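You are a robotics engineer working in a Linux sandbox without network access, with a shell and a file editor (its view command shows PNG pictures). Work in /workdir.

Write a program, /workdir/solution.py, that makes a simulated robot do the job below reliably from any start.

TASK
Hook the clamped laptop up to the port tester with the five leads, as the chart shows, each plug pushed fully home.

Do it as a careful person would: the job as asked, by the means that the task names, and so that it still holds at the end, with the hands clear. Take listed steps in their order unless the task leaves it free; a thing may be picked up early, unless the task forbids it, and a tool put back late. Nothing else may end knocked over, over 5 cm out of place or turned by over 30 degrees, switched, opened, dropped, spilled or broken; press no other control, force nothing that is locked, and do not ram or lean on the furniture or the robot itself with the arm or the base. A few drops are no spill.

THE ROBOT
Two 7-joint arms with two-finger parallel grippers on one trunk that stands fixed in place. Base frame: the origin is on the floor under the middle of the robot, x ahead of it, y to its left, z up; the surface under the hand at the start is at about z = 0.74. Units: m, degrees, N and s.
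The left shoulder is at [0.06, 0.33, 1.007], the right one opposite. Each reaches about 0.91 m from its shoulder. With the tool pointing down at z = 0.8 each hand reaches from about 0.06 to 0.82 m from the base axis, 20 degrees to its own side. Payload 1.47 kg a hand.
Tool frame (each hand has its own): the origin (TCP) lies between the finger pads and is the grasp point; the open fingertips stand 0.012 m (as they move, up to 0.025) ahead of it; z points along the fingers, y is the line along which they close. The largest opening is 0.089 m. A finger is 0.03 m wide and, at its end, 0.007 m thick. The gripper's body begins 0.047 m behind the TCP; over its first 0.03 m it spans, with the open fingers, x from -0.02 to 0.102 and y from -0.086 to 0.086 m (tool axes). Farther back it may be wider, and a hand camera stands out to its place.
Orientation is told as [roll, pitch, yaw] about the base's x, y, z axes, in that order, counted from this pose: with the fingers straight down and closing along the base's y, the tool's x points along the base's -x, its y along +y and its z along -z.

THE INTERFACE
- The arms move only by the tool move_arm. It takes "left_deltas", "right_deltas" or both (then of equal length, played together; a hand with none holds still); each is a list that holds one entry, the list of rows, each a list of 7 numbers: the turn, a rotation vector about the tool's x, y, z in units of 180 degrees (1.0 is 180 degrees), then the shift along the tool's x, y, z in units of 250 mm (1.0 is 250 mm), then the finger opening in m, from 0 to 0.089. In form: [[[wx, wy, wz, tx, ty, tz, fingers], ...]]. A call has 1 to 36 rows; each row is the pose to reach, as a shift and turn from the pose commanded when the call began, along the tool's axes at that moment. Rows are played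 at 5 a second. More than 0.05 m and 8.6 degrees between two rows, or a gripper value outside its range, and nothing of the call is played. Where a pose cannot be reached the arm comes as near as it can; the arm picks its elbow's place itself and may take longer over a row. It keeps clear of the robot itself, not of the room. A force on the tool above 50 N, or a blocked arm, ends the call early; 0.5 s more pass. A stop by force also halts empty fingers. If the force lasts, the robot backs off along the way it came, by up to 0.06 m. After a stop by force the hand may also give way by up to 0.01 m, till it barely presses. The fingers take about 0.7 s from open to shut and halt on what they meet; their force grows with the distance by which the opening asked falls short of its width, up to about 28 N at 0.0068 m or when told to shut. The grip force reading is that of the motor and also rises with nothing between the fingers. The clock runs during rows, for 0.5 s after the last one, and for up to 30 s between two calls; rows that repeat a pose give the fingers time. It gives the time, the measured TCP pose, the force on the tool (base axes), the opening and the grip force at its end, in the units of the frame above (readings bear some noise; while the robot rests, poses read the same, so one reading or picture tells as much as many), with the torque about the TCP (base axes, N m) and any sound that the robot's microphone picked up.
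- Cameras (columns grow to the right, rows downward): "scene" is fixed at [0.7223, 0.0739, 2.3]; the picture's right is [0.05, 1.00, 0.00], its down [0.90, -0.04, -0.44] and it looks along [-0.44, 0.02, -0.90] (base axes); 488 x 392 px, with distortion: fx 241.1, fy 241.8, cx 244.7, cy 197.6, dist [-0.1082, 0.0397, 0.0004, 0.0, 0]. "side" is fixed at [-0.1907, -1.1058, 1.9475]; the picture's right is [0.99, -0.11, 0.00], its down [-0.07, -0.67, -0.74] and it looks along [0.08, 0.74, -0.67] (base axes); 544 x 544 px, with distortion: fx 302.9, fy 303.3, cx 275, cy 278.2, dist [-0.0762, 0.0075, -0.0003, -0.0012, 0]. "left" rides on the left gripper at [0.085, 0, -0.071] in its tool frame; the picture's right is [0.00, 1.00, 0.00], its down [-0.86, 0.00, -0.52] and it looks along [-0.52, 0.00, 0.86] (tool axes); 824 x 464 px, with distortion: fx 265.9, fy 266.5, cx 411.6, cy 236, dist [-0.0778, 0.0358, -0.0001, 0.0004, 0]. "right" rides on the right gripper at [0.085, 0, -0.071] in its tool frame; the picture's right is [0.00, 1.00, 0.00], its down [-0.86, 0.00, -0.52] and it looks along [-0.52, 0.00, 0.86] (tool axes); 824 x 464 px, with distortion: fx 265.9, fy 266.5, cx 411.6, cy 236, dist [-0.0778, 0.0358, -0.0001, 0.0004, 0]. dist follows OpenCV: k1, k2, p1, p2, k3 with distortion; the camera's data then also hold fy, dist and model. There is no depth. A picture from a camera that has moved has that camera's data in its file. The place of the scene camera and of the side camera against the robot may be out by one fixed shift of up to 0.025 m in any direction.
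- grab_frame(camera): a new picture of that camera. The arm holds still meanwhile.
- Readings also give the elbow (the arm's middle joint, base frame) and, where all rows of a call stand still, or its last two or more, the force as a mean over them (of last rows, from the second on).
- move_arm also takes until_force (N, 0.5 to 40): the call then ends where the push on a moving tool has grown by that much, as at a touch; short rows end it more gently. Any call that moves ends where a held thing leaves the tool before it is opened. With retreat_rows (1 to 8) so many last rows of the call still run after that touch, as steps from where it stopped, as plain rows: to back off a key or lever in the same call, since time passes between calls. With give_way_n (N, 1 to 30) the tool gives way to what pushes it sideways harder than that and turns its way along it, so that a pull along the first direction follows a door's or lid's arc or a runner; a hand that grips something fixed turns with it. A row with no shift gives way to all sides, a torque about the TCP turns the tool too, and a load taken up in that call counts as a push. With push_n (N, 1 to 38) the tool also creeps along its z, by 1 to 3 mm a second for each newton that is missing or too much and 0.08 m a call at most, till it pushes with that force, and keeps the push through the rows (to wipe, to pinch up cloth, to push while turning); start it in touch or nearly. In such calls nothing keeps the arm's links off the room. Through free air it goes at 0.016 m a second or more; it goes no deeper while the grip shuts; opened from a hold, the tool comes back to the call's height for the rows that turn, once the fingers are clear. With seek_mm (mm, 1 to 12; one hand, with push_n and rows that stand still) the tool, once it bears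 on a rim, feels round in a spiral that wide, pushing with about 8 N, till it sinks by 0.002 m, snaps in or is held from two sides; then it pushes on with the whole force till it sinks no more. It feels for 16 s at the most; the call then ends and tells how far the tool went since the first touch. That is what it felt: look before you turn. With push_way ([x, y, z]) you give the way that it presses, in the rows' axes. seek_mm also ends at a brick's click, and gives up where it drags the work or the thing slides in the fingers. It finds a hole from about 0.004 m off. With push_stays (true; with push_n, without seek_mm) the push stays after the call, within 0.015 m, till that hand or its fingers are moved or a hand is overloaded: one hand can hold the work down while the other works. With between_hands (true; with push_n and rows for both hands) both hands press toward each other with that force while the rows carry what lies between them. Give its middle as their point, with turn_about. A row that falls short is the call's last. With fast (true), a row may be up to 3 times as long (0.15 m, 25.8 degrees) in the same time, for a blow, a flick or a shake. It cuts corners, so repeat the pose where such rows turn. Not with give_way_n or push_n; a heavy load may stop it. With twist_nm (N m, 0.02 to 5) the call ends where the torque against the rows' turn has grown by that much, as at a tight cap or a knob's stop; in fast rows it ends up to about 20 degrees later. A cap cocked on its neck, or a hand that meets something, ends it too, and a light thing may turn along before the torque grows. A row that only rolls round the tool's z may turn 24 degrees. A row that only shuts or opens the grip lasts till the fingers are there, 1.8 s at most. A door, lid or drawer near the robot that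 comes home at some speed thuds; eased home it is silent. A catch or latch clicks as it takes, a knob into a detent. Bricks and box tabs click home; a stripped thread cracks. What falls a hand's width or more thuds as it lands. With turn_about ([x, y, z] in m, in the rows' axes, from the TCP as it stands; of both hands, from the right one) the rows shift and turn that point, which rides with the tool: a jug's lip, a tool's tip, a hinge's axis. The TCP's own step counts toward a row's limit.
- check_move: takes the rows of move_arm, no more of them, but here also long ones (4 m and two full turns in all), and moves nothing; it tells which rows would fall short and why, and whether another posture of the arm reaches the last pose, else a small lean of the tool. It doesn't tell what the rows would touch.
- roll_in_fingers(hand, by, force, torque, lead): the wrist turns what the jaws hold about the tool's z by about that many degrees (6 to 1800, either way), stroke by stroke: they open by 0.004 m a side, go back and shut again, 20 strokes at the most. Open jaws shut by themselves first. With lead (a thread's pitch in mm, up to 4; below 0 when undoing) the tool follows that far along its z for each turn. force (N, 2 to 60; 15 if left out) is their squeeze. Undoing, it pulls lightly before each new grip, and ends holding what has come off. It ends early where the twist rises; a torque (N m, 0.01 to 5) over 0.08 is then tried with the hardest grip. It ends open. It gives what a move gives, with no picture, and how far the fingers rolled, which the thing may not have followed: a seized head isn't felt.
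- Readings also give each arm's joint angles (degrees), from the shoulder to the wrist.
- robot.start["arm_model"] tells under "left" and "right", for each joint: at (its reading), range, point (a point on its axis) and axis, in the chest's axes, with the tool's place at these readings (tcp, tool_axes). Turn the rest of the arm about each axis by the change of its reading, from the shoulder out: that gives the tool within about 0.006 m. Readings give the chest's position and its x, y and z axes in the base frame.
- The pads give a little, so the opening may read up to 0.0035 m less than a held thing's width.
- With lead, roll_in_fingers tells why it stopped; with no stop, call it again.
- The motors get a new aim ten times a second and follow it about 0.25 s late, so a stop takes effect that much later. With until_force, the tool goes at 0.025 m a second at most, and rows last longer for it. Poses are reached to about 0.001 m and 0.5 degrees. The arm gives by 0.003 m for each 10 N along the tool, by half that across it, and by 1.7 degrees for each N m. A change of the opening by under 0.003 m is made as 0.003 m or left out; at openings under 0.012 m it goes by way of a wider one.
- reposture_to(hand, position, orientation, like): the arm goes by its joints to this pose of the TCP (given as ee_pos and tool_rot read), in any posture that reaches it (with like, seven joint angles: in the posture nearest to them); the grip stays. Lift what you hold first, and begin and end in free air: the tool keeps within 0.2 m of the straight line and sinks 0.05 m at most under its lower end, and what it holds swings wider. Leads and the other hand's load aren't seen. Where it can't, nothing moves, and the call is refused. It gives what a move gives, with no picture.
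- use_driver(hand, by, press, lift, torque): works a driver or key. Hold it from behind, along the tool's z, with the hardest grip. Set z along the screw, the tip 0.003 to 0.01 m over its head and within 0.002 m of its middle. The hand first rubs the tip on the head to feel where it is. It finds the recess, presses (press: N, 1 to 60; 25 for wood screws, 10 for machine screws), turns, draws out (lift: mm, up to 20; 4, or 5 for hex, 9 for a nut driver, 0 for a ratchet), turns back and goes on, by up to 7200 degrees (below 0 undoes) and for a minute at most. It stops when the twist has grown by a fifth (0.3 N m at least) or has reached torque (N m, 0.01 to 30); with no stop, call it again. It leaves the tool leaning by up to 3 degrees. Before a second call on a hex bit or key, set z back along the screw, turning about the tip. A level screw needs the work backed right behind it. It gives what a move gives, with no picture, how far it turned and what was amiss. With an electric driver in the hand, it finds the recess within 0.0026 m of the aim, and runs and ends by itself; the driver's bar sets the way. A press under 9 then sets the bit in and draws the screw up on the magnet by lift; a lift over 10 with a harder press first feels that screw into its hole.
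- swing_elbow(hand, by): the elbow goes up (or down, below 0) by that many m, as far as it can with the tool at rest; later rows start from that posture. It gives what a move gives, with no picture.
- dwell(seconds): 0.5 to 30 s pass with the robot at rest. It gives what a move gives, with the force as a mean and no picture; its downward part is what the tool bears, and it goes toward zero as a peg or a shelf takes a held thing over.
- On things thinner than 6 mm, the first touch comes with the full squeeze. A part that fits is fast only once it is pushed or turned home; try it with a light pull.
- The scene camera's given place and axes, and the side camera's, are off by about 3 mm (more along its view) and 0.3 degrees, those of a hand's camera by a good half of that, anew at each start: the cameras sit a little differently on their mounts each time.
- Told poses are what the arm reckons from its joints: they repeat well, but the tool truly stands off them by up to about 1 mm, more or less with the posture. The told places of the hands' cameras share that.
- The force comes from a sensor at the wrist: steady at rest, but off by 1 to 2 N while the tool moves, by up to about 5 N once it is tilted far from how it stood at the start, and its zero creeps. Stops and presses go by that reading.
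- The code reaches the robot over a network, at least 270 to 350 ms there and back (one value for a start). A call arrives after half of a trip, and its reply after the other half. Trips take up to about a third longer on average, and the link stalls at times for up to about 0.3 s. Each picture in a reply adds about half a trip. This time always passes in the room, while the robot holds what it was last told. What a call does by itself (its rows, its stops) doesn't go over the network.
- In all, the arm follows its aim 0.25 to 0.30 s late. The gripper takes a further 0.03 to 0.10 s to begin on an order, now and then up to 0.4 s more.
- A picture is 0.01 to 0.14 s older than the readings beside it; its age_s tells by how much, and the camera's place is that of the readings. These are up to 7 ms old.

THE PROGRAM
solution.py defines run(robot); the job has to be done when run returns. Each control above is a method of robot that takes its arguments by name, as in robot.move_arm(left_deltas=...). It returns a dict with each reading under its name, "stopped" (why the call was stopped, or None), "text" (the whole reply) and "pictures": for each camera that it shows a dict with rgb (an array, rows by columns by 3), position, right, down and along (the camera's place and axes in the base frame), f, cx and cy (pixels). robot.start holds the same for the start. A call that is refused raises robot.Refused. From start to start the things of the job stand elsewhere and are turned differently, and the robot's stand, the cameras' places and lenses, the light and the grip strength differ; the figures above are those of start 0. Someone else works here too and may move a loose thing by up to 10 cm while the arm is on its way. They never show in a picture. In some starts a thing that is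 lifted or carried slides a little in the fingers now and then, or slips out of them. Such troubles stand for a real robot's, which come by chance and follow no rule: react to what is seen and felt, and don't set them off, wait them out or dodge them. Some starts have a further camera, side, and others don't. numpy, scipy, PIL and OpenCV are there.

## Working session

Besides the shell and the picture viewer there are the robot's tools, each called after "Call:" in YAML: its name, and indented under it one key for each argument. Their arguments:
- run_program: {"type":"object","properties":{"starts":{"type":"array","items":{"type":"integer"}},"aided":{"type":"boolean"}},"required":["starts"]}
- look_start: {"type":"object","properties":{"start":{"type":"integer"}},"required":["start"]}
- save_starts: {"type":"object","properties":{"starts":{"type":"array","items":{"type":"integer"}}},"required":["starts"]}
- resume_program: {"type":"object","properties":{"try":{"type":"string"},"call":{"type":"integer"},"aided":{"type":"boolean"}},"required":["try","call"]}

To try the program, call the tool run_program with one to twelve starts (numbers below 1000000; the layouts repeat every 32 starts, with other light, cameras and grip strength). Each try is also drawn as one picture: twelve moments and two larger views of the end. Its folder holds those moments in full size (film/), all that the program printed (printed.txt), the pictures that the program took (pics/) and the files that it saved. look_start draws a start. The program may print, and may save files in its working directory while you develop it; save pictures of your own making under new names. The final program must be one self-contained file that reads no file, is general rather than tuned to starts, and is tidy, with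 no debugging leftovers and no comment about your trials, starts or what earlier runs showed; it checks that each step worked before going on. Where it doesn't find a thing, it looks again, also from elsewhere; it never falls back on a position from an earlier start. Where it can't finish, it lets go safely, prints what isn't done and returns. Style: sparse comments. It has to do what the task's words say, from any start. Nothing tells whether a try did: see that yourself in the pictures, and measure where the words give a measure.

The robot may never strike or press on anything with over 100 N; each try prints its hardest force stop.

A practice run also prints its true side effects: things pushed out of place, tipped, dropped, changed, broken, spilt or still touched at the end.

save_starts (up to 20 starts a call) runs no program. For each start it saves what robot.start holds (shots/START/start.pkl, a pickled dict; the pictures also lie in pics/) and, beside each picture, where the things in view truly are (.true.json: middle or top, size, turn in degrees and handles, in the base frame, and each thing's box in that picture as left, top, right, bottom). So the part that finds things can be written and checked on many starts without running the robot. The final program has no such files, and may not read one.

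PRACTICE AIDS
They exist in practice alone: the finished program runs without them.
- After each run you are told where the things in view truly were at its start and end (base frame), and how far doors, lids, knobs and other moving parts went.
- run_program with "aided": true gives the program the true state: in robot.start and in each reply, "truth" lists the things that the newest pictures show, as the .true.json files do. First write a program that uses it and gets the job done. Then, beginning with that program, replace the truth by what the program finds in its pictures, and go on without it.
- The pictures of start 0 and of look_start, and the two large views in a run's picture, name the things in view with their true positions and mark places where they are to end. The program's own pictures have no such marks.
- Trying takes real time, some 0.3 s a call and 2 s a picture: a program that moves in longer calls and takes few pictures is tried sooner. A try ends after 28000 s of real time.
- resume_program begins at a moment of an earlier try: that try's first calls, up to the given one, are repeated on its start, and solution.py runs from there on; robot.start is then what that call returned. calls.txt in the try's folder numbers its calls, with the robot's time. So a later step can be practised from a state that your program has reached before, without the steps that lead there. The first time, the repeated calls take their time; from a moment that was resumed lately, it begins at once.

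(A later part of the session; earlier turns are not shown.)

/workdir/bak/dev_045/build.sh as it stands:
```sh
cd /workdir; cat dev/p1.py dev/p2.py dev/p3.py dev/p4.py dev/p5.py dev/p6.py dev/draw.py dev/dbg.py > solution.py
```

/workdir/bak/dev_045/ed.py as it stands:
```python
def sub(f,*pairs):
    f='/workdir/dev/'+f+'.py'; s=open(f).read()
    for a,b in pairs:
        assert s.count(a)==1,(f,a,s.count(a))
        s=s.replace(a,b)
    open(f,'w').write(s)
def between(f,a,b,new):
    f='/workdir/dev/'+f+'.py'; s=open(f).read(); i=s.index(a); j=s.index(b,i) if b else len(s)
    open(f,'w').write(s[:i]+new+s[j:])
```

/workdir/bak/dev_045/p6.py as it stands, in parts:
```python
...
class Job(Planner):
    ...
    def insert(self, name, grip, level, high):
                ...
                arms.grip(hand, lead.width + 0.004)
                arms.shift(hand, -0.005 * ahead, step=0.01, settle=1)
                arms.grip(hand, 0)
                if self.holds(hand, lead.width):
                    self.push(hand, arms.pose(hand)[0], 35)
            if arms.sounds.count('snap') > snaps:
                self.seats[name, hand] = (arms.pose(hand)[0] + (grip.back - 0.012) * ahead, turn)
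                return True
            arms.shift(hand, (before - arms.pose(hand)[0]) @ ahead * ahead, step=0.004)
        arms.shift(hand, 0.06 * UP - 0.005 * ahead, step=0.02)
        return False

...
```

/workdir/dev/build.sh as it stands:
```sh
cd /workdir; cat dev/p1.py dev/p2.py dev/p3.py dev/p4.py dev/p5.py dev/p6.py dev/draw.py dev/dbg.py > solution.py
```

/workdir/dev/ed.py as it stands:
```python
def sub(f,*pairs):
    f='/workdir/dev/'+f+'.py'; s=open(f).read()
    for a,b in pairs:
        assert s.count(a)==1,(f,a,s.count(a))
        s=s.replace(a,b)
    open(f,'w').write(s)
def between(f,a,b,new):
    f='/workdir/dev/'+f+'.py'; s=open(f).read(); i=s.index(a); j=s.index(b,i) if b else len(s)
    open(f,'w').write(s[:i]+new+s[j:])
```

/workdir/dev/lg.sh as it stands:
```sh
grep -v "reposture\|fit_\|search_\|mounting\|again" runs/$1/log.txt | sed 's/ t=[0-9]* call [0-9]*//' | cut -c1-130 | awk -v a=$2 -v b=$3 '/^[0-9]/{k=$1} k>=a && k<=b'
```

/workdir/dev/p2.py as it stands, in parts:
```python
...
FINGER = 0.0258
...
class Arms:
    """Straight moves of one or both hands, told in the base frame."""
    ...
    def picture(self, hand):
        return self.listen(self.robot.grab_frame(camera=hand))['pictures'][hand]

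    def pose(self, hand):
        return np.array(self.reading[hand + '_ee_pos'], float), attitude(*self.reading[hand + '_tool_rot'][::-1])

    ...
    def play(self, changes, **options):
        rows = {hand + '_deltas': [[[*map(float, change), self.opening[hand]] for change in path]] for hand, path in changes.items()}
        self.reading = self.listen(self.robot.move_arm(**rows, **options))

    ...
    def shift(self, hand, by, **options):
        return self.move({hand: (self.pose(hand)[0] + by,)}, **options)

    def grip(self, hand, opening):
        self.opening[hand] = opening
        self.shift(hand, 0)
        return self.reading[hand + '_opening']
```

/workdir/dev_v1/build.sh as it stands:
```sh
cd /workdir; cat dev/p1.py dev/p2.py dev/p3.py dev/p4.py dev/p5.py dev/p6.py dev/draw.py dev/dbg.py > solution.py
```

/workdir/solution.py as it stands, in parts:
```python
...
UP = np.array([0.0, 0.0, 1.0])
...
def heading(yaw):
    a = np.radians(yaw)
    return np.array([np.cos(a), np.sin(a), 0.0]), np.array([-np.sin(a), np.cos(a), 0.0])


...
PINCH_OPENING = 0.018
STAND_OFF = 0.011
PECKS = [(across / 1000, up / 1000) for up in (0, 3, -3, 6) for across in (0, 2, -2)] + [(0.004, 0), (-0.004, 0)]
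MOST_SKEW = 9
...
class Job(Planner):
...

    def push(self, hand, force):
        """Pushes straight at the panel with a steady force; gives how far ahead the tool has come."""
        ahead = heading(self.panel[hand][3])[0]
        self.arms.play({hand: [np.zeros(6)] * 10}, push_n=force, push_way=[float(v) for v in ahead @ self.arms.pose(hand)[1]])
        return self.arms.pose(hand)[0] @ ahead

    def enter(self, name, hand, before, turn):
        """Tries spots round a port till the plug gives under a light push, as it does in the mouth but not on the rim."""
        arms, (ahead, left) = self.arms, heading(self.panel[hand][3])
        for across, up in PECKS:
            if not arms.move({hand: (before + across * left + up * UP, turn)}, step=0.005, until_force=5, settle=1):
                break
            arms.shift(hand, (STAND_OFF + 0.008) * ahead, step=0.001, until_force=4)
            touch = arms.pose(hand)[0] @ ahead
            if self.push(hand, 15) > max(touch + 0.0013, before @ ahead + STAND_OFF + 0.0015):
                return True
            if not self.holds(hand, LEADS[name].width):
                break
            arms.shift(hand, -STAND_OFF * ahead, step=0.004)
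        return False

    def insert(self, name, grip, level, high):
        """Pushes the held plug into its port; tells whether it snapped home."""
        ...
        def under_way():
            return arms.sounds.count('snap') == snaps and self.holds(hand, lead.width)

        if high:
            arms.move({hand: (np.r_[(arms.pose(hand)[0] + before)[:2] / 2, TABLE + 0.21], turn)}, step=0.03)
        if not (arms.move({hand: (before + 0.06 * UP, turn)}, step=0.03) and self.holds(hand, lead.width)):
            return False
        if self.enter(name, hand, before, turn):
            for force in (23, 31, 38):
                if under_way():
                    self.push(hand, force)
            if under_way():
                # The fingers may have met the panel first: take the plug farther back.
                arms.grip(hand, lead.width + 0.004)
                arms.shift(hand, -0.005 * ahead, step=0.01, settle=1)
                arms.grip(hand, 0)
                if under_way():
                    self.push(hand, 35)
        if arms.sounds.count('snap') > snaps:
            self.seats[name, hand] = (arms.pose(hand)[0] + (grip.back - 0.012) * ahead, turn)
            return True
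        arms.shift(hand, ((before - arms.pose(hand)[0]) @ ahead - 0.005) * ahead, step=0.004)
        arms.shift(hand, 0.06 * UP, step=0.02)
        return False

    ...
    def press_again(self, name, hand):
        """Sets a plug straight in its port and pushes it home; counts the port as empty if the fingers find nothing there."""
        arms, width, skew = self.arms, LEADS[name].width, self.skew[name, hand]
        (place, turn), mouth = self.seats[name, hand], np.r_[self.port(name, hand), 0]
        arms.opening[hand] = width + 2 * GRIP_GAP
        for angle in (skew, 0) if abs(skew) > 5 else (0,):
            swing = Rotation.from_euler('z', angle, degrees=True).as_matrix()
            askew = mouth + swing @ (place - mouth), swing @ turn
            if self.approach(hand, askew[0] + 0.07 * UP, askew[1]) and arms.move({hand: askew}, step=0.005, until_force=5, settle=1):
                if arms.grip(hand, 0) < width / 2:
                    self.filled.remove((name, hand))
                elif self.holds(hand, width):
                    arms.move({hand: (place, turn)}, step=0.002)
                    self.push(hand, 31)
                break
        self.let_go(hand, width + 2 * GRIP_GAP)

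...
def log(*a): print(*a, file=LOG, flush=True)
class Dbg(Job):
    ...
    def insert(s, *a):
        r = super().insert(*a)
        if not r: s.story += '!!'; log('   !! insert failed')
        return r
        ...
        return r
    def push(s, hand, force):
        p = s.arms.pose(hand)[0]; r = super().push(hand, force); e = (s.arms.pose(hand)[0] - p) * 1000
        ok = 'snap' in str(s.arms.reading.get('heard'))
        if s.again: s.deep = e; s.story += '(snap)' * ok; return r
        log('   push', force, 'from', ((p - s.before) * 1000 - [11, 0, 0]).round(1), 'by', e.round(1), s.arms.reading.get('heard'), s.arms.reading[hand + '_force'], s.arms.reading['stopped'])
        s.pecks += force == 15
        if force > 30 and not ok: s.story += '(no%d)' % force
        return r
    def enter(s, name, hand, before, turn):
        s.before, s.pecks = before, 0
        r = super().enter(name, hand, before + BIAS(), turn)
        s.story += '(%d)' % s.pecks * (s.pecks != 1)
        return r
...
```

```bash
cd /workdir; for s in 132 162; do echo == $s; grep -h "push\|plug_in\|insert f\|bias\|opening" runs/046_start$s/log.txt | sed 's/ t=[0-9]* / /; s/c[0-9.]* (.*) //; s/  */ /g; s/None//g; s/push//' | cut -c1-90 | awk '/ 15 from|23 from|31 from|38 from|35 from/{sub(/\[[-0-9., ]*\] *$/,""); } {print}' | tr '\n' ' ' | sed 's/ \([0-9]*\) call/\n\1 call/g' | cut -c1-520 ; echo; done
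```

```text
== 132
0 call 11 plug_in video left   bias [ 0.047 2.703 -2.847]   15 from [ 0.3 2.9 -3. ] by [ 0.5 -1.1 -0.6]     15 from [ 0.4 4.9 -4.3] by [ 0.5 -1.1 -0.8]     15 from [ 0.4 1. -3.3] by [ 0.2 -1.1 -1.2]     15 from [ 0.4 2.5 -0.3] by [ 5.4 -2.1 0.3]     23 from [5.8 0.4 0. ] by [ 3.8 -0.1 0. ] snap 
1 call 39 plug_in video right   bias [ 1.795 -1.129 -0.613]   15 from [-1.5 -1.4 -0.3] by [5.4 0.5 0.4]     23 from [ 3.9 -0.9 0.1] by [4.2 0. 0. ] snap 
2 call 56 plug_in power right   bias [ 1.311 -0.545 0.397]   15 from [-1. -0.9 -0.6] by [9.6 0.3 0.4] snap 
4 call 83 plug_in power left   bias [-1.89 1.521 0.305]   15 from [-1.8 1.1 -0.1] by [ 8.8 -0.3 0.1] snap 
9 call 147 plug_in data left   bias [-0.681 1.731 -1.574]   15 from [ 0.3 0.8 -0.7] by [ 4.6 -0.5 0.5]     23 from [ 4.9 0.3 -0.2] by [ 4.3 -0.1 0. ] snap 
10 call 163 plug_in data right   bias [-0.186 -2.196 -0.775]   15 from [-1.1 -1.5 -0.7] by [4.5 0.4 0.5]     23 from [ 3.4 -1.1 -0.2] by [ 4.2 0.1 -0.1] snap   bias [-1.186 -1.426 2.003]   15 from [-0. -0.9 1.6] by [ 6.2 0.2 -3. ]     23 from [ 6.2 -0.7 -1.4] by [0.3 0.1 0.3]     31 from [ 6.5 -0.6 -1.1] by [0.7 0. 0.2]     38 from [ 7.2 -0.6 -0.9] by [1.8 0.2 0.3]     35 from [18.2 -0.8 1.7] by [0.8 0. 0.8]    !! insert failed  bias [-0.878 -0.089 3.846]   15 from [ 1.9 -0.6 2.9] by [ 5.6 0.3 -1.5]     23 from [ 7
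18 call 309 plug_in sound left   bias [1.847 1.349 0.33 ]   15 from [ 1.2 1. -0.3] by [12.6 -0.5 0.7] snap 
19 call 324 plug_in sound right   bias [-0.892 -2.036 3.759]   15 from [-1.1 -2.8 3.2] by [14.1 1.4 -2.5] snap   bias [ 0.064 -2.305 0.988]   15 from [-0.1 -1.5 1.2] by [ 4. 0.4 -2. ]     23 from [ 3.9 -1.1 -0.8] by [1. 0.1 0.2]     31 from [ 4.9 -1. -0.6] by [2.5 0.2 0.4]     38 from [ 7.4 -0.8 -0.2] by [ 4.8 0. -0.2]     35 from [18.5 -1.4 1.8] by [0.5 0.1 0.4]    !! insert failed
23 call 403 plug_in network right   bias [1.107 0.678 3.338]   15 from [ 1.6 -0.4 3.4] by [ 5.6 -0.1 -2.1]     23 from [ 7.2 -0.5 1.3] by [0.5 0.1 0.4]     31 from [ 7.7 -0.4 1.7] by [0.1 0. 0.2]     38 from [ 7.8 -0.4 1.9] by [ 2.2 0.3 -0.7]     35 from [18.2 -0.4 3.6] by [0.5 0. 0.7]    !! insert failed  bias [-1.842 0.172 -0.325]   15 from [2.3 0.1 0.9] by [4.7 0.1 0.1]     23 from [7. 0.2 1. ] by [ 0.3 -0.2 0.1]     31 from [ 7.3 -0. 1.1] by [0.8 0. 0. ]     38 from [ 8.1 -0. 1.1] by [ 9.3 -0.1 -3. ] snap 
25 call 457 plug_in network right   !! opening 0.014  !! opening 0.014
33 call 555 plug_in network right   !! opening 0.014  bias [-1.751 0.848 2.821]   15 from [2.4 1.8 2.2] by [ 0.3 0. -0.1]     15 from [2.3 2.8 3. ] by [ 0.3 0.7 -1.5]     15 from [ 4. -0.8 0.8] by [ 7.2 -0.3 0.3]     23 from [11.2 -1.1 1.1] by [ 4.8 0.1 -0.1] snap  

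== 162
0 call 11 plug_in video right   bias [ 0.047 2.703 -2.847]   15 from [-0.7 2.9 -3.7] by [ 0.4 0.7 -1.2]     15 from [-0.9 5. -3.7] by [ 0.4 0.5 -0.6]     15 from [-0.8 0.9 -3.2] by [ 0.4 0.3 -0.3]     15 from [-0.6 3.4 -0.4] by [ 0.2 0.5 -0.9]     15 from [-0.4 5.2 -0.7] by [ 0.1 0.1 -0.6]     15 from [1.3 0.6 0. ] by [3.2 0.1 0.3]     23 from [4.5 0.7 0.3] by [ 4.4 -0.1 0.1] snap 
1 call 47 plug_in video left   bias [ 1.795 -1.129 -0.613]   15 from [ 0.1 -1.5 -0.3] by [ 3.2 0.7 -0.1]     23 from [ 3.3 -0.8 -0.4] by [ 5.8 -0.2 0.6] snap 
3 call 75 plug_in sound right   bias [ 1.311 -0.545 0.397]   15 from [ 3.4 -0.1 0.1] by [10.2 0.2 -0.1] snap 
6 call 118 plug_in sound left   bias [-1.89 1.521 0.305]   15 from [2.1 0.5 0.2] by [12.2 -0.5 0.4] snap 
9 call 156 plug_in power left   bias [-0.681 1.731 -1.574]   15 from [-1.1 0.1 -0.3] by [ 5.4 -0.1 0.4]     23 from [ 4.3 -0. 0.1] by [4.1 0. 0. ] snap 
10 call 172 plug_in power right   bias [-0.186 -2.196 -0.775]   15 from [-0.1 -2.4 -1.1] by [9.7 2.4 1.1] snap 
13 call 215 plug_in network right   bias [-1.186 -1.426 2.003]   15 from [ 1.1 -1.5 2.4] by [12.7 1.5 -1.9] snap 
14 call 230 plug_in network left   bias [-0.878 -0.089 3.846]   15 from [-1.1 -0.6 3.5] by [ 9.2 0.3 -2.6]     23 from [ 8.1 -0.3 0.9] by [4.5 0.1 0. ] snap 
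16 call 263 plug_in data left   bias [1.847 1.349 0.33 ]   15 from [-0.2 0.7 -0. ] by [ 3.7 -0.7 0.4]     23 from [ 3.5 -0. 0.4] by [ 4.5 -0.1 0.1] snap 
18 call 291 plug_in data right   bias [-0.892 -2.036 3.759]   15 from [-0.5 -2.5 3.8] by [ 0.6 0.7 -1.3]     15 from [-0.3 -0.2 3.2] by [ 7.2 0.9 -2.4]     23 from [6.9 0.7 0.8] by [ 2.4 -0.2 0.2] snap  
```

```bash
cd /workdir; grep -n "network" -A9 runs/046_start132/log.txt | cut -c1-150 | sed -n 1,48p; sed -n '185,215p;403,418p' runs/046_start132/calls.txt | awk '{printf "%s:%s:%s ", $1,$2,substr($4,1,4)}'
```

```text
51:11 t=376 call 180 drag network c2.4 right (0.12 -0.27 -2)>(0.19 -0.27 -2)
52:12 t=400 call 191 LIFT network c0.2 right 0.0 (0.14 -0.27 -2) via (0.21 -0.28 0) tail (0.27 0.02 0)
53-    fit_plug 0.77 
54-   bias [-1.186 -1.426  2.003]
55-   push 15 from [-0.  -0.9  1.6] by [ 6.2  0.2 -3. ] None [-14.6, -1.5, -0.4] None
56-   push 23 from [ 6.2 -0.7 -1.4] by [0.3 0.1 0.3] None [-21.7, -3.9, 1.3] None
57-   push 31 from [ 6.5 -0.6 -1.1] by [0.7 0.  0.2] None [-30.9, -7.4, 4.3] None
58-   push 38 from [ 7.2 -0.6 -0.9] by [1.8 0.2 0.3] None [-38.3, -9.4, 6.4] None
59-   push 35 from [18.2 -0.8  1.7] by [0.8 0.  0.8] None [-35.2, -8.3, 8.5] None
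60-   !! insert failed
61-   lower rest 0.0026
--
63:13 t=492 call 226 LIFT network c3.6 right 0.015 (0.26 0.03 20) via (0.21 0.02 0) tail (0.25 0.02 0)
64-    fit_plug 0.73 
65-   bias [-0.878 -0.089  3.846]
66-   push 15 from [ 1.9 -0.6  2.9] by [ 5.6  0.3 -1.5] None [-14.3, -3.0, -1.6] None
67-   push 23 from [ 7.5 -0.3  1.4] by [ 1.  -0.2  0.2] None [-21.3, -6.1, 0.5] None
68-   push 31 from [ 8.5 -0.5  1.6] by [0.6 0.4 0.2] None [-31.9, -9.1, 3.5] None
69-   push 38 from [ 9.1 -0.1  1.8] by [ 2.4  0.1 -0.7] None [-37.4, -10.4, 5.0] None
70-   push 35 from [18.4 -0.6  2.8] by [0.7 0.1 0.3] None [-35.5, -11.8, 9.0] None
71-   !! insert failed
72-   lower rest 0.0036
--
74:14 t=583 call 262 drag network c3.5 right (0.32 0.11 -41)>(0.25 0.26 -77)
75-  reposture right
76:15 t=611 call 274 drag network c3.1 left (0.25 0.25 99)>(0.09 0.33 59)
77-  reposture left
78-16 t=641 call 286 drag sound c1.4 left (0.16 -0.17 58)>(0.21 -0.20 44)
79-17 t=662 call 297 drag sound c2.2 right (0.16 -0.24 -131)>(0.24 -0.27 -142)
80-  reposture right
81-18 t=690 call 309 plug_in sound c0.3 (0.17 -0.16 40) left 
82-    fit_plug 0.74 
83-   bias [1.847 1.349 0.33 ]
84-   push 15 from [ 1.2  1.  -0.3] by [12.6 -0.5  0.7] snap [-15.0, 4.7, 5.4] None
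85-19 t=724 call 324 plug_in sound c0.1 (0.14 -0.21 -73) right 
--
90:20 t=761 call 341 drag network c6.3 left (0.10 0.31 57)>(0.07 0.31 43)
91:21 t=781 call 352 relay network c6.5 (0.13 0.27 -151) ('left', 180, -15) 0.045 >(0.23 0.00 -35)
92-    fit_plug 0.71 
93:22 t=813 call 368 LIFT network c3.6 right 0.015 (0.21 0.03 14) via (0.21 0.02 0) tail (0.24 0.02 0)
94-    fit_plug 0.75 
95-   bias [ 0.064 -2.305  0.988]
96-   push 15 from [-0.1 -1.5  1.2] by [ 4.   0.4 -2. ] None [-15.1, -1.0, -0.9] None
97-   push 23 from [ 3.9 -1.1 -0.8] by [1.  0.1 0.2] None [-21.3, -2.6, 2.0] None
98-   push 31 from [ 4.9 -1.  -0.6] by [2.5 0.2 0.4] None [-30.6, -5.6, 5.6] None
99-   push 38 from [ 7.4 -0.8 -0.2] by [ 4.8  0.  -0.2] None [-37.0, -7.1, 5.7] None
100-   push 35 from [18.5 -1.4  1.8] by [0.5 0.1 0.4] None [-36.1, -8.3, 9.4] None
101-   !! insert failed
185:390.1:move 186:394.0:move 187:395.3:move 188:396.8:move 189:399.9:move 190:400.1:grab 191:400.6:grab 192:406.3:move 193:406.6:grab 194:408.2:move 195:410.5:move 196:411.8:move 197:413.7:move 198:417.5:move 199:424.5:move 200:430.6:move 201:433.4:move 202:436.9:move 203:442.9:move 204:445.7:move 205:449.1:move 206:453.4:move 207:456.2:move 208:459.1:move 209:461.9:move 210:464.8:move 211:466.8:move 212:468.1:move 213:469.3:move 214:472.2:move 215:474.8:move 403:903.2:grab 404:907.6:move 405:907.9:grab 406:909.4:move 407:911.6:move 408:912.9:move 409:914.5:move 410:917.0:move 411:920.5:move 412:924.2:move 413:927.1:move 414:929.9:move 415:932.8:move 416:935.6:move 417:937.8:move 418:939.1:move 
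```

```bash
cd /workdir; cat > dev/x21.py <<'E'

np.set_printoptions(precision=1, suppress=True, linewidth=200)
def run(robot):
    a = Arms(robot); h = 'right'; a.opening[h] = 0
    p0, R = a.pose(h); X = np.array([1., 0, 0])
    def say(t): print(t, (a.pose(h)[0] - p0) * 1000, a.reading[h + '_tool_rot'], a.reading[h + '_force'], a.reading[h + '_moment'], a.reading.get('heard'), a.reading['stopped'])
    def push(f, rows=None, **k): a.play({h: rows or [np.zeros(6)] * 10}, push_n=f, push_way=[float(v) for v in X @ a.pose(h)[1]], **k)
    say('start'); a.picture(h)
    tip = [float(v) for v in np.array([0.028, 0, 0]) @ R + [0, 0, FINGER - 0.003]]
    if MODE == 'rock':
        for ang in (4, -4, -4, 4, 8, -8, -8, 8):
            push(20, [np.array([0, ang * k / 5 / 180, 0, 0, 0, 0]) for k in range(1, 6)], turn_about=tip); say('rock %d' % ang)
            if a.reading.get('heard'): break
    if MODE == 'regrip':
        a.shift(h, -0.007 * X, step=0.004, settle=1); say('unload')
        a.grip(h, 0.02); say('open'); a.picture(h); a.grip(h, 0); say('shut')
        for f in (15, 23, 31):
            push(f); say('push %d' % f)
            if a.reading.get('heard'): break
    if MODE == 'give':
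        for f in (23, 23, 31):
            push(f, give_way_n=1); say('give %d' % f)
            if a.reading.get('heard'): break
    print(a.reading['text'][:500]); a.picture(h)
E
(cat dev/p1.py dev/p2.py dev/x21.py; echo "MODE='rock'") > solution.py
```

```text
(no output)
```

Call:
resume_program:
  try: "runs/046_start132"
  call: 208

```text
start 132: the program ran to its end; ended at 467 s after 6 calls; force stops 0; side effects: network lead a is still touched; picture: runs/047_start132/film.png
truly, at the start (base frame, m): power lead middle [0.298, -0.005, 0.741]; power plug middle [0.433, 0.019, 0.746], turned -92.0 degrees; power plug middle [0.431, -0.039, 0.746], turned -92.0 degrees; network lead middle [0.438, -0.336, 0.744]; network plug middle [0.577, -0.317, 0.747], turned -92.0 degrees; network plug middle [0.571, -0.374, 0.747], turned -92.0 degrees; video lead middle [0.383, 0.006, 0.745]; video plug middle [0.518, -0.008, 0.746], turned -112.0 degrees; video plug middle [0.497, -0.062, 0.746], turned -112.0 degrees; data lead middle [0.479, 0.095, 0.743]; data plug middle [0.6, 0.159, 0.745], turned -75.0 degrees; data plug middle [0.615, 0.103, 0.745], turned -75.0 degrees; sound lead middle [0.421, -0.26, 0.744]; sound plug middle [0.52, -0.163, 0.745], turned -54.0 degrees; sound plug middle [0.554, -0.21, 0.745], turned -58.0 degrees; swab tube middle [0.625, -0.437, 0.784], turned -90.0 degrees
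truly, at the end (base frame, m): power lead middle [0.519, 0.029, 0.76]; power plug middle [0.621, 0.193, 0.782], turned -90.0 degrees; power plug middle [0.621, -0.134, 0.782], turned -90.0 degrees; network lead middle [0.437, -0.183, 0.763]; network plug middle [0.622, -0.167, 0.781], turned -91.0 degrees; network plug middle [0.37, -0.034, 0.747], turned 178.0 degrees; video lead middle [0.519, -0.038, 0.759]; video plug middle [0.62, 0.126, 0.782], turned -90.0 degrees; video plug middle [0.62, -0.2, 0.782], turned -90.0 degrees; data lead middle [0.53, -0.086, 0.765]; data plug middle [0.621, 0.093, 0.782], turned -90.0 degrees; data plug middle [0.621, -0.266, 0.782], turned -90.0 degrees; sound lead middle [0.431, -0.268, 0.756]; sound plug middle [0.516, -0.161, 0.745], turned 159.0 degrees; sound plug middle [0.554, -0.209, 0.745], turned 66.0 degrees; hookup chart middle [0.861, -0.244, 0.873], turned -89.0 degrees
start [0. 0. 0.] [0.0, -13.6, -0.3] [-21.7, -3.9, 1.3] [0.0, 0.37, -0.11] None None
rock 4 [ 3.6 -0.4  2.6] [0.1, -9.8, 0.0] [-16.3, -3.3, 0.1] [-0.02, 0.35, -0.08] None None
rock -4 [ 2.8 -0.1  1. ] [0.0, -13.2, -0.2] [-19.2, -4.6, 2.7] [0.0, 0.6, -0.13] None None
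rock -4 [ 2.1  0.  -0.2] [0.0, -17.2, -0.3] [-19.6, -5.7, 4.2] [0.01, 0.63, -0.15] None None
rock 4 [7.1 0.  1.7] [0.2, -14.3, -0.4] [-10.5, -1.8, 0.6] [0.03, 0.2, -0.01] snap None
clock: 466.9
left_ee_pos: [0.3807, 0.5209, 1.0982]
left_tool_rot: [-0.4, 0.1, 20.0]
left_force: [-0.4, -0.1, -0.4]
left_moment: [0.02, -0.05, 0.0]
left_opening: 0.0889
left_grasp_force: 0.1
left_joint angles: [-113.6, 61.5, 128.8, 110.5, -46.6, 110.3, -144.6]
left_elbow: [0.001, 0.568, 1.1759]
right_ee_pos: [0.6093, -0.1665, 0.8044]
right_tool_rot: [0.2, -14.3, -0.4]
right_force: [-10.5, -1.8, 0.6]
right_moment: [0.03, 0.2, -0.01]
right_opening: 0.016
right_grasp_force: 27.8
right_joint angles:
```

```bash
cd /workdir; (cat dev/p1.py dev/p2.py dev/x21.py | sed "s/print(a.reading\['text'\]\[:500\]); //"; echo "MODE='regrip'") > solution.py
```

```text
(no output)
```

Call:
resume_program:
  try: "runs/046_start132"
  call: 208

```text
start 132: the program ran to its end; ended at 474 s after 9 calls; force stops 0; side effects: network lead a is still touched; picture: runs/048_start132/film.png
truly, at the start (base frame, m): power lead middle [0.298, -0.005, 0.741]; power plug middle [0.433, 0.019, 0.746], turned -92.0 degrees; power plug middle [0.431, -0.039, 0.746], turned -92.0 degrees; network lead middle [0.438, -0.336, 0.744]; network plug middle [0.577, -0.317, 0.747], turned -92.0 degrees; network plug middle [0.571, -0.374, 0.747], turned -92.0 degrees; video lead middle [0.383, 0.006, 0.745]; video plug middle [0.518, -0.008, 0.746], turned -112.0 degrees; video plug middle [0.497, -0.062, 0.746], turned -112.0 degrees; data lead middle [0.479, 0.095, 0.743]; data plug middle [0.6, 0.159, 0.745], turned -75.0 degrees; data plug middle [0.615, 0.103, 0.745], turned -75.0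 degrees; sound lead middle [0.421, -0.26, 0.744]; sound plug middle [0.52, -0.163, 0.745], turned -54.0 degrees; sound plug middle [0.554, -0.21, 0.745], turned -58.0 degrees; swab tube middle [0.625, -0.437, 0.784], turned -90.0 degrees
truly, at the end (base frame, m): power lead middle [0.519, 0.03, 0.76]; power plug middle [0.621, 0.193, 0.782], turned -90.0 degrees; power plug middle [0.621, -0.133, 0.782], turned -92.0 degrees; network lead middle [0.434, -0.183, 0.763]; network plug middle [0.618, -0.167, 0.781], turned -90.0 degrees; network plug middle [0.37, -0.034, 0.747], turned 178.0 degrees; video lead middle [0.519, -0.038, 0.759]; video plug middle [0.62, 0.126, 0.782], turned -90.0 degrees; video plug middle [0.62, -0.2, 0.782], turned -90.0 degrees; data lead middle [0.53, -0.086, 0.765]; data plug middle [0.621, 0.093, 0.782], turned -90.0 degrees; data plug middle [0.621, -0.266, 0.782], turned -90.0 degrees; sound lead middle [0.431, -0.268, 0.756]; sound plug middle [0.516, -0.161, 0.745], turned 159.0 degrees; sound plug middle [0.554, -0.209, 0.745], turned 66.0 degrees; hookup chart middle [0.861, -0.244, 0.873], turned -89.0 degrees
start [0. 0. 0.] [0.0, -13.6, -0.3] [-21.7, -3.9, 1.3] [0.0, 0.37, -0.11] None None
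unload [-0.2 -0.1 -0.4] [0.0, -14.2, -0.2] [-6.8, 0.0, -2.6] [0.17, 0.23, 0.04] None None
open [-0.3  0.4 -0.2] [0.1, -14.1, -0.2] [-0.6, 1.5, 0.5] [0.07, -0.06, 0.02] None None
shut [-0.2 -0.1 -0.3] [0.1, -14.0, -0.2] [-0.6, 0.5, 0.8] [0.03, -0.03, 0.02] None None
push 15 [-0.2 -0.1 -0.5] [0.1, -14.4, -0.1] [-13.1, -3.2, 3.9] [-0.07, 0.16, -0.1] None None
push 23 [ 0.4 -0.1  0. ] [0.0, -13.9, -0.1] [-23.4, -6.5, 6.7] [-0.04, 0.24, -0.18] None None
push 31 [2.3 0.2 0.5] [-0.2, -13.4, -0.1] [-33.4, -10.2, 9.2] [-0.06, 0.37, -0.25] None None
```

```bash
cd /workdir; (cat dev/p1.py dev/p2.py dev/x21.py | sed "s/print(a.reading\['text'\]\[:500\]); //"; echo "MODE='give'") > solution.py
```

```text
(no output)
```

Call:
resume_program:
  try: "runs/046_start132"
  call: 208

```text
start 132: the program ran to its end; ended at 469 s after 5 calls; force stops 0; side effects: network lead a is still touched; picture: runs/049_start132/film.png
truly, at the start (base frame, m): power lead middle [0.298, -0.005, 0.741]; power plug middle [0.433, 0.019, 0.746], turned -92.0 degrees; power plug middle [0.431, -0.039, 0.746], turned -92.0 degrees; network lead middle [0.438, -0.336, 0.744]; network plug middle [0.577, -0.317, 0.747], turned -92.0 degrees; network plug middle [0.571, -0.374, 0.747], turned -92.0 degrees; video lead middle [0.383, 0.006, 0.745]; video plug middle [0.518, -0.008, 0.746], turned -112.0 degrees; video plug middle [0.497, -0.062, 0.746], turned -112.0 degrees; data lead middle [0.479, 0.095, 0.743]; data plug middle [0.6, 0.159, 0.745], turned -75.0 degrees; data plug middle [0.615, 0.103, 0.745], turned -75.0 degrees; sound lead middle [0.421, -0.26, 0.744]; sound plug middle [0.52, -0.163, 0.745], turned -54.0 degrees; sound plug middle [0.554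, -0.21, 0.745], turned -58.0 degrees; swab tube middle [0.625, -0.437, 0.784], turned -90.0 degrees
truly, at the end (base frame, m): power lead middle [0.519, 0.029, 0.76]; power plug middle [0.621, 0.193, 0.782], turned -90.0 degrees; power plug middle [0.621, -0.134, 0.782], turned -90.0 degrees; network lead middle [0.433, -0.183, 0.763]; network plug middle [0.618, -0.167, 0.781], turned -90.0 degrees; network plug middle [0.37, -0.034, 0.747], turned 178.0 degrees; video lead middle [0.519, -0.038, 0.759]; video plug middle [0.62, 0.126, 0.782], turned -90.0 degrees; video plug middle [0.62, -0.2, 0.782], turned -90.0 degrees; data lead middle [0.53, -0.086, 0.765]; data plug middle [0.621, 0.093, 0.782], turned -90.0 degrees; data plug middle [0.621, -0.266, 0.782], turned -90.0 degrees; sound lead middle [0.431, -0.268, 0.756]; sound plug middle [0.516, -0.161, 0.745], turned 159.0 degrees; sound plug middle [0.554, -0.209, 0.745], turned 66.0 degrees; hookup chart middle [0.861, -0.244, 0.873], turned -89.0 degrees
start [0. 0. 0.] [0.0, -13.6, -0.3] [-21.7, -3.9, 1.3] [0.0, 0.37, -0.11] None None
give 23 [ 0.5 -0.5  0.3] [0.1, -13.2, 0.4] [-20.8, -0.7, -0.5] [-0.08, 0.43, -0.03] None None
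give 23 [ 1.  -0.6  0.6] [0.1, -13.1, 0.6] [-22.6, -0.4, -0.2] [-0.09, 0.48, -0.03] None None
give 31 [ 3.4 -0.7  1.9] [0.5, -11.4, 0.4] [-29.5, -0.6, 1.5] [-0.11, 0.65, -0.03] None None
```

```bash
cd /workdir; python - <<'E'
import sys; sys.path.insert(0,'dev')
from ed import *
between('p6','    def push(self','    def enter(self','''    def push(self, hand, force, rock=0):
        """Pushes at the panel, rocking by so many degrees about the plug's nose, then eases off; gives how far ahead the tool came."""
        arms, ahead = self.arms, heading(self.panel[hand][3])[0]
        forward = ahead @ arms.pose(hand)[1]
        angles = rock * np.sin(np.radians(np.arange(30, 721 if rock else 301, 30)))
        arms.play({hand: np.outer(angles / 180, [0, 1, 0, 0, 0, 0])}, push_n=force, push_way=forward.tolist(),
                  turn_about=(0.028 * forward + [0, 0, FINGER - 0.003]).tolist())
        depth = arms.pose(hand)[0] @ ahead
        arms.shift(hand, min(0, arms.reading[hand + '_force'] @ ahead) / ARM_STIFFNESS * ahead, step=0.004)
        return depth

''')
sub('p6',("""            for force in (23, 31, 38):
                if under_way():
                    self.push(hand, force)
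""","""            for force in (21, 25, 29, 35):
                if under_way():
                    self.push(hand, force, ROCK)
"""),("""                    self.push(hand, 35)""","""                    self.push(hand, 29, ROCK)"""),
("""                    self.push(hand, 31)""","""                    self.push(hand, 25, ROCK)"""),
("""            arms.shift(hand, -STAND_OFF * ahead, step=0.004)""","""            arms.shift(hand, -0.006 * ahead, step=0.004)"""),
("""((before - arms.pose(hand)[0]) @ ahead - 0.005) * ahead""","""(before - arms.pose(hand)[0]) @ ahead * ahead"""),
("""0.06 * UP, step=0.02)""","""0.06 * UP - 0.005 * ahead, step=0.02)"""))
sub('p5',("""STAND_OFF = 0.011
""","""ARM_STIFFNESS = 2500
ROCK = 4
STAND_OFF = 0.011
"""))
between('dbg','    def push(s,','    def enter','''    def push(s, hand, force, *a):
        p = s.arms.pose(hand)[0]; n = s.arms.sounds.count('snap'); r = super().push(hand, force, *a); e = (s.arms.pose(hand)[0] - p) * 1000
        ok = s.arms.sounds.count('snap') > n
        if s.again: s.deep = e, s.arms.reading[hand + '_force']; s.story += '(snap)' * ok; return r
        log('   push', force, 'from', ((p - s.before) * 1000 - [11, 0, 0]).round(1), 'by', e.round(1), 'snap' * ok, s.arms.reading[hand + '_force'], s.arms.reading['stopped'])
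        s.pecks += force == 15
        if force > 20 and not ok: s.story += '(no%d)' % force
        return r
''')
E
sh dev/build.sh; cat >> solution.py <<'E'
RNG = np.random.default_rng(1)
def BIAS():
    b = RNG.uniform(-1, 1, 3) * [0.002, 0.003, 0.004]; log('   bias', b * 1000); return b
E
cat > dev/pl.sh <<'E'
# pl.sh RUN : the pushes of a run
grep -h "push\|plug_in\|LIFT\|insert f\|bias\|opening" /workdir/runs/$1/log.txt | sed 's/ t=[0-9]* / /; s/c[0-9.]* (.*) //; s/ via.*//; s/  */ /g; s/None//g; s/push//; s/plug_in//' | cut -c1-90 | awk '/ from /{sub(/\[[-0-9., ]*\] *$/,""); } {print}' | tr '\n' ' ' | sed 's/ \([0-9]*\) call/\n\1 call/g; s/  */ /g' | cut -c1-${2:-520} ; echo
E
```

```text
(no output)
```

Call:
run_program:
  starts: [132,110]

```text
start 132: the program ran to its end; ended at 915 s after 415 calls; force stops 0; side effects: none; picture: runs/050_start132/film.png
truly, at the start (base frame, m): power lead middle [0.298, -0.005, 0.741]; power plug middle [0.433, 0.019, 0.746], turned -92.0 degrees; power plug middle [0.431, -0.039, 0.746], turned -92.0 degrees; network lead middle [0.438, -0.336, 0.744]; network plug middle [0.577, -0.317, 0.747], turned -92.0 degrees; network plug middle [0.571, -0.374, 0.747], turned -92.0 degrees; video lead middle [0.383, 0.006, 0.745]; video plug middle [0.518, -0.008, 0.746], turned -112.0 degrees; video plug middle [0.497, -0.062, 0.746], turned -112.0 degrees; data lead middle [0.479, 0.095, 0.743]; data plug middle [0.6, 0.159, 0.745], turned -75.0 degrees; data plug middle [0.615, 0.103, 0.745], turned -75.0 degrees; sound lead middle [0.421, -0.26, 0.744]; sound plug middle [0.52, -0.163, 0.745], turned -54.0 degrees; sound plug middle [0.554, -0.21, 0.745], turned -58.0 degrees; swab tube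 middle [0.625, -0.437, 0.784], turned -90.0 degrees
truly, at the end (base frame, m): power lead middle [0.519, 0.03, 0.758]; power plug middle [0.62, 0.192, 0.781], turned -90.0 degrees; power plug middle [0.621, -0.134, 0.781], turned -90.0 degrees; network lead middle [0.518, -0.003, 0.762]; network plug middle [0.622, 0.16, 0.782], turned -92.0 degrees; network plug middle [0.622, -0.166, 0.781], turned -92.0 degrees; video lead middle [0.518, -0.038, 0.756]; video plug middle [0.62, 0.126, 0.78], turned -90.0 degrees; video plug middle [0.62, -0.2, 0.782], turned -90.0 degrees; data lead middle [0.529, -0.088, 0.763]; data plug middle [0.62, 0.092, 0.782], turned -86.0 degrees; data plug middle [0.62, -0.266, 0.782], turned -90.0 degrees; sound lead middle [0.529, -0.119, 0.765]; sound plug middle [0.623, 0.06, 0.782], turned -89.0 degrees; sound plug middle [0.623, -0.299, 0.782], turned -91.0 degrees; swab tube middle [0.625, -0.437, 0.784], turned -90.0 degrees
10 filled  Iv(3)(no21) Iv Ip dp Ip dd dd Id Id(2) Ln dn In(7) ds Is Is(7)PPPPPPPPPP

start 110: the program ran to its end; ended at 1166 s after 532 calls; force stops 0; side effects: none; picture: runs/050_start110/film.png
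truly, at the start (base frame, m): power lead middle [0.467, 0.199, 0.743]; power plug middle [0.598, 0.157, 0.746], turned -120.0 degrees; power plug middle [0.569, 0.107, 0.746], turned -120.0 degrees; network lead middle [0.443, -0.298, 0.743]; network plug middle [0.579, -0.272, 0.747], turned -91.0 degrees; network plug middle [0.578, -0.33, 0.747], turned -91.0 degrees; video lead middle [0.479, -0.026, 0.743]; video plug middle [0.595, 0.047, 0.746], turned -70.0 degrees; video plug middle [0.615, -0.007, 0.746], turned -70.0 degrees; data lead middle [0.336, 0.188, 0.743]; data plug middle [0.448, 0.269, 0.746], turned -67.0 degrees; data plug middle [0.469, 0.215, 0.746], turned -64.0 degrees; sound lead middle [0.425, -0.202, 0.743]; sound plug middle [0.54, -0.122, 0.745], turned -67.0 degrees; sound plug middle [0.562, -0.176, 0.745], turned -67.0 degrees; swab tube middle [0.625, -0.387, 0.784], turned -90.0 degrees
truly, at the end (base frame, m): power lead middle [0.519, 0.08, 0.759]; power plug middle [0.62, 0.243, 0.781], turned -90.0 degrees; power plug middle [0.621, -0.084, 0.781], turned -90.0 degrees; network lead middle [0.518, 0.047, 0.762]; network plug middle [0.622, 0.209, 0.781], turned -90.0 degrees; network plug middle [0.622, -0.116, 0.782], turned -92.0 degrees; video lead middle [0.52, 0.013, 0.756]; video plug middle [0.62, 0.176, 0.781], turned -90.0 degrees; video plug middle [0.62, -0.149, 0.781], turned -90.0 degrees; data lead middle [0.534, -0.04, 0.763]; data plug middle [0.62, 0.144, 0.781], turned -90.0 degrees; data plug middle [0.62, -0.216, 0.781], turned -90.0 degrees; sound lead middle [0.53, -0.07, 0.761]; sound plug middle [0.623, 0.11, 0.782], turned -89.0 degrees; sound plug middle [0.623, -0.249, 0.782], turned -91.0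 degrees; swab tube middle [0.625, -0.387, 0.784], turned -90.0 degrees
10 filled  dv Iv(6) Iv(14)!! Iv ds Is Is dd dd dd dd dd Id(2) Id(2) dp dp Ip Ip dn rn In(2) In(2)PPPPPPPPPP
```

```bash
cd /workdir; ls -ld --time-style=full-iso runs/04[4-9]* runs/050* | awk '{print $7,$9}' | cut -c1-8,19-; sh dev/pl.sh 050_start132 600; sh dev/pl.sh 050_start110 900; grep -h again runs/050*/log.txt | cut -c1-120
```

```text
18:17:15 runs/044_start103
18:08:34 runs/044_start110
18:39:49 runs/044_start132
18:09:35 runs/044_start135
18:09:43 runs/044_start160
18:14:00 runs/044_start161
18:10:36 runs/044_start162
18:07:34 runs/044_start163
18:49:13 runs/045_start132
19:33:50 runs/046_start132
19:15:52 runs/046_start162
19:47:43 runs/047_start132
19:49:13 runs/048_start132
19:50:45 runs/049_start132
20:29:28 runs/050_start110
20:24:01 runs/050_start132
0 call 11 video left bias [ 0.047 2.703 -2.847] 15 from [ 0.7 1.5 -3.1] by [ 1.1 -0.4 1.3] 15 from [ 0.2 4.3 -2.8] by [ 0. -0.2 -0.6] 15 from [ 0.2 0.4 -2.4] by [2.2 0. 0. ] 21 from [ 2.4 0.4 -2.4] by [ 4. -0.5 -1.7] 25 from [ 6.4 -0.1 -4.1] by [3.1 0.3 0.1] snap 
1 call 41 video right bias [ 1.795 -1.129 -0.613] 15 from [-1.2 -1.6 -0.5] by [5.3 0.8 0.3] 21 from [ 4.1 -0.8 -0.2] by [ 4. 0. -0.4] snap 
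2 call 60 power right bias [ 1.311 -0.545 0.397] 15 from [ 2.2 -0.9 0.1] by [7.8 0. 0. ] snap 
4 call 88 power left bias [-1.89 1.521 0.305] 15 from [-0.9 0.5 -0.3] by [8.4 0. 0.1] snap 
7 call 127 data left bias [-0.681 1.731 -1.574] 15 from [-1.8 0.9 -0.5] by [ 4.6 -0.5 -0.1] 21 from [ 2.8 0.4 -0.6] by [ 4.3 0.1 -0.1] snap 
8 call 145 data right bias [-0.186 -2.196 -0.775] 15 from [-2.4 -3. -1.9] by [ 0.3 -0.4 -0.1] 15 from [-0.9 -0.4 -0.4] by [ 3.5 -0.3 0.1] 21 from [ 2.6 -0.7 -0.3] by [ 4.4 -0.2 -0.1] snap 
9 call 170 LIFT network c0.2 right 0.0 (0.07 -0.33 1) bias [-1.186 -1.426 2.003] 15 from [ 0.7 -1.4 0.7] by [6.5 0.4 0.7] 21 from [ 7.2 -1. 1.4] by [ 5.1 0.5 -0.2] snap 
11 call 205 network left bias [-0.878 -0.089 3.846] 15 from [-1.4 0.3 3.7] by [ 0.1 0.3 -0.3] 15 from [-1.5 1.9 3.7] by [ 0.1 -0.6 -0.8] 15 from [-1.9 -2.6 3.6] by [ 0.3 -0.1 -0.8] 15 from [-1.7 -0.2 5.9] by [ 0.2 -0.5 -0.6] 15 from [-1.6 1.3 5.8] by [ 0. -0.4 -0.3] 15 from [-1.8 -2.4 5.9] by [ 0.3 -0.5 -0.8] 15 from [-0.2 -0.2 0.7] by [ 7.8 0.4 -0.8] 21 from [ 7.6 0.2 -0.1] by [ 4.1 -0.1 0. ] snap 
13 call 265 sound left bias [1.847 1.349 0.33 ] 15 from [ 3.1 0.8 -0.6] by [10. -0.1 0.2] snap 
14 call 281 sound right bias [-0.892 -2.036 3.759] 15 from [-2.9 -2.4 3.8] by [-0.8 0. 0.5] 15 from [-2.8 0.5 3.9] by [ 0. -0.4 0.3] 15 from [-2.7 -4.4 3.3] by [-0.2 0.6 0.4] 15 from [-2.9 -2.1 5.9] by [ 0. -0.4 0. ] 15 from [-2.5 -0. 6.1] by [-0.1 -0.3 0.5] 15 from [-2.9 -4. 6.8] by [ 0.1 0.4 -0.2] 15 from [-0.8 -1.2 0.4] by [12. 0.4 -0.6] snap 

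1 call 22 video right bias [ 0.047 2.703 -2.847] 15 from [-0.6 3.6 -3.3] by [ 0.4 0.8 -0.9] 15 from [-0.2 5.1 -3.6] by [0.1 0.2 0.7] 15 from [-0.5 0.9 -3.7] by [ 0.4 0.7 -0.6] 15 from [-0.5 3.1 -0.4] by [ 0.3 0.7 -0.8] 15 from [-0.3 5.3 0.2] by [ 0. 0. -0.5] 15 from [-0.4 0.9 -0.5] by [4.9 0.6 0.1] 21 from [ 4.5 1.5 -0.4] by [ 3.9 -0.1 -0.3] snap 
2 call 65 video left bias [ 1.795 -1.129 -0.613] 15 from [-3.5 -0.1 -0.4] by [5.1 0.4 0. ] 15 from [-1.8 0.3 -0.8] by [3.3 0.3 0.2] 15 from [-3.5 -2.9 -0.6] by [ 0.1 -0.1 0.2] 15 from [-3.3 -1.4 1.6] by [ 0.1 -0.3 -0.2] 15 from [-3.4 1. 2.2] by [ 5.3 -0.3 -1.8] 15 from [-3. -3.8 3.3] by [ 0. 0. -0.2] 15 from [-3.1 -1.6 -4.4] by [ 0.2 0. -0.5] 15 from [-3.2 0.3 -3.7] by [ 0.2 -0.7 -1.3] 15 from [-2.8 -3.8 -3.5] by [ 0. 0.2 -0.9] 15 from [-3.2 -1.1 4.8] by [ 0.3 -0.1 0.2] 15 from [-2.9 0.5 5.2] by [ 0.2 -0.2 -0.8] 15 from [-3.2 -3.6 4.5] by [ 0.3 -0.3 -0.9] 15 from [-3.1 2.7 -0.8] by [ 2.2 -1.2 1. ] 15 from [-3. -5.3 -1.4] by [-0.1 -0.1 0.1] !! insert failed
3 call 154 video left bias [ 1.311 -0.545 0.397] 15 from [ 0.4 -0.2 0. ] by [3.2 0.4 0.1] 21 from [3.6 0.2 0.1] by [ 4.2 -0.1 -0.4] snap 
5 call 185 sound right bias [-1.89 1.521 0.305] 15 from [1. 1.3 0.1] by [11.9 0.2 -0.2] snap 
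6 call 201 sound left bias [-0.681 1.731 -1.574] 15 from [-0.5 1. -2.1] by [ 5.4 -0.3 -0.4] 21 from [ 4.9 0.7 -2.5] by [ 7.1 -0.3 0.7] snap 
12 call 278 data right bias [-0.186 -2.196 -0.775] 15 from [-0.6 -2.4 -1. ] by [ 0.5 1.1 -1.1] 15 from [-0.6 0.3 -0.1] by [ 9.2 1.1 -0.1] snap 
13 call 299 data left bias [-1.186 -1.426 2.003] 15 from [ 0.1 -1.4 1.8] by [ 0.1 -1.2 -0.8] 15 from [ 0. 1.1 -0.1] by [ 9.3 -0.5 0.2] snap 
16 call 343 power right bias [-0.878 -0.089 3.846] 15 from [-0.3 -0.6 3.8] by [ 9.7 1.1 -3.1] snap 
17 call 359 power left bias [1.847 1.349 0.33 ] 15 from [-3.2 0.9 -1.2] by [ 9.2 -0.5 0. ] snap 
20 call 403 network right bias [-0.892 -2.036 3.759] 15 from [ 1. -2.6 3.7] by [ 0.4 0.8 -0.3] 15 from [ 1.8 -0.1 2.8] by [12.8 0.9 -2.4] snap 
21 call 424 network left bias [ 0.064 -2.305 0.988] 15 from [-1.2 -2.1 0.6] by [ 0.3 0.1 -1.1] 15 from [ 0.4 0.1 -0.5] by [11.4 0.5 0.2] snap 

   again ('video', 'left') (array([ 1. , -0.5, -2.3]), [-2.1, 3.2, 0.3])
   again ('power', 'left') (array([ 2.1,  0.1, -2.8]), [-1.9, 0.4, -0.5])
   again ('network', 'left') (array([ 0.9,  0.2, -1.6]), [-3.2, 0.3, -0.3])
   again ('data', 'left') (array([ 1.8,  0.6, -1.8]), [-3.7, -0.7, 1.5])
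   again ('sound', 'left') (array([ 2.5, -1.1, -2.6]), [-4.1, 2.9, 2.8])
   again ('power', 'right') (array([ 2.6,  0.7, -2.3]), [-4.9, 0.0, 0.3])
   again ('sound', 'right') (array([ 3.5,  0.1, -2.6]), [-1.8, -0.4, 0.2])
   again ('network', 'right') (array([ 0.7,  0.4, -2. ]), [-3.4, 0.4, 0.3])
   again ('data', 'right') (array([ 1.9, -0.3, -2. ]), [-3.9, -1.9, 0.2])
   again ('video', 'right') (array([ 1.5,  0.2, -1.2]), [-3.0, -0.9, 0.2])
   again ('data', 'left') (array([ 0.6,  0.1, -2.9]), [-3.6, -0.2, 1.9])
   again ('power', 'left') (array([ 2. ,  0.4, -2.8]), [-2.4, -0.6, 0.0])
   again ('network', 'left') (array([ 1.4, -0.5, -2. ]), [-3.2, 0.4, 0.1])
   again ('sound', 'left') (array([ 2. , -0.8, -2.1]), [-3.4, 0.2, 0.0])
   again ('video', 'left') (array([ 1.1, -0.5, -2.5]), [-2.3, 1.4, 4.0])
   again ('data', 'right') (array([ 1.2,  0.2, -1.2]), [-1.3, 2.1, -0.5])
   again ('power', 'right') (array([ 1. ,  0.4, -1.7]), [-2.8, 0.0, 0.5])
   again ('network', 'right') (array([ 1.8,  0.2, -1.1]), [-1.5, -2.4, 0.2])
   again ('sound', 'right') (array([ 4.4, -0.2, -1.6]), [1.3, 0.7, -0.2])
   again ('video', 'right') (array([ 1.4,  0.4, -1.3]), [0.4, 1.0, -0.1])
```

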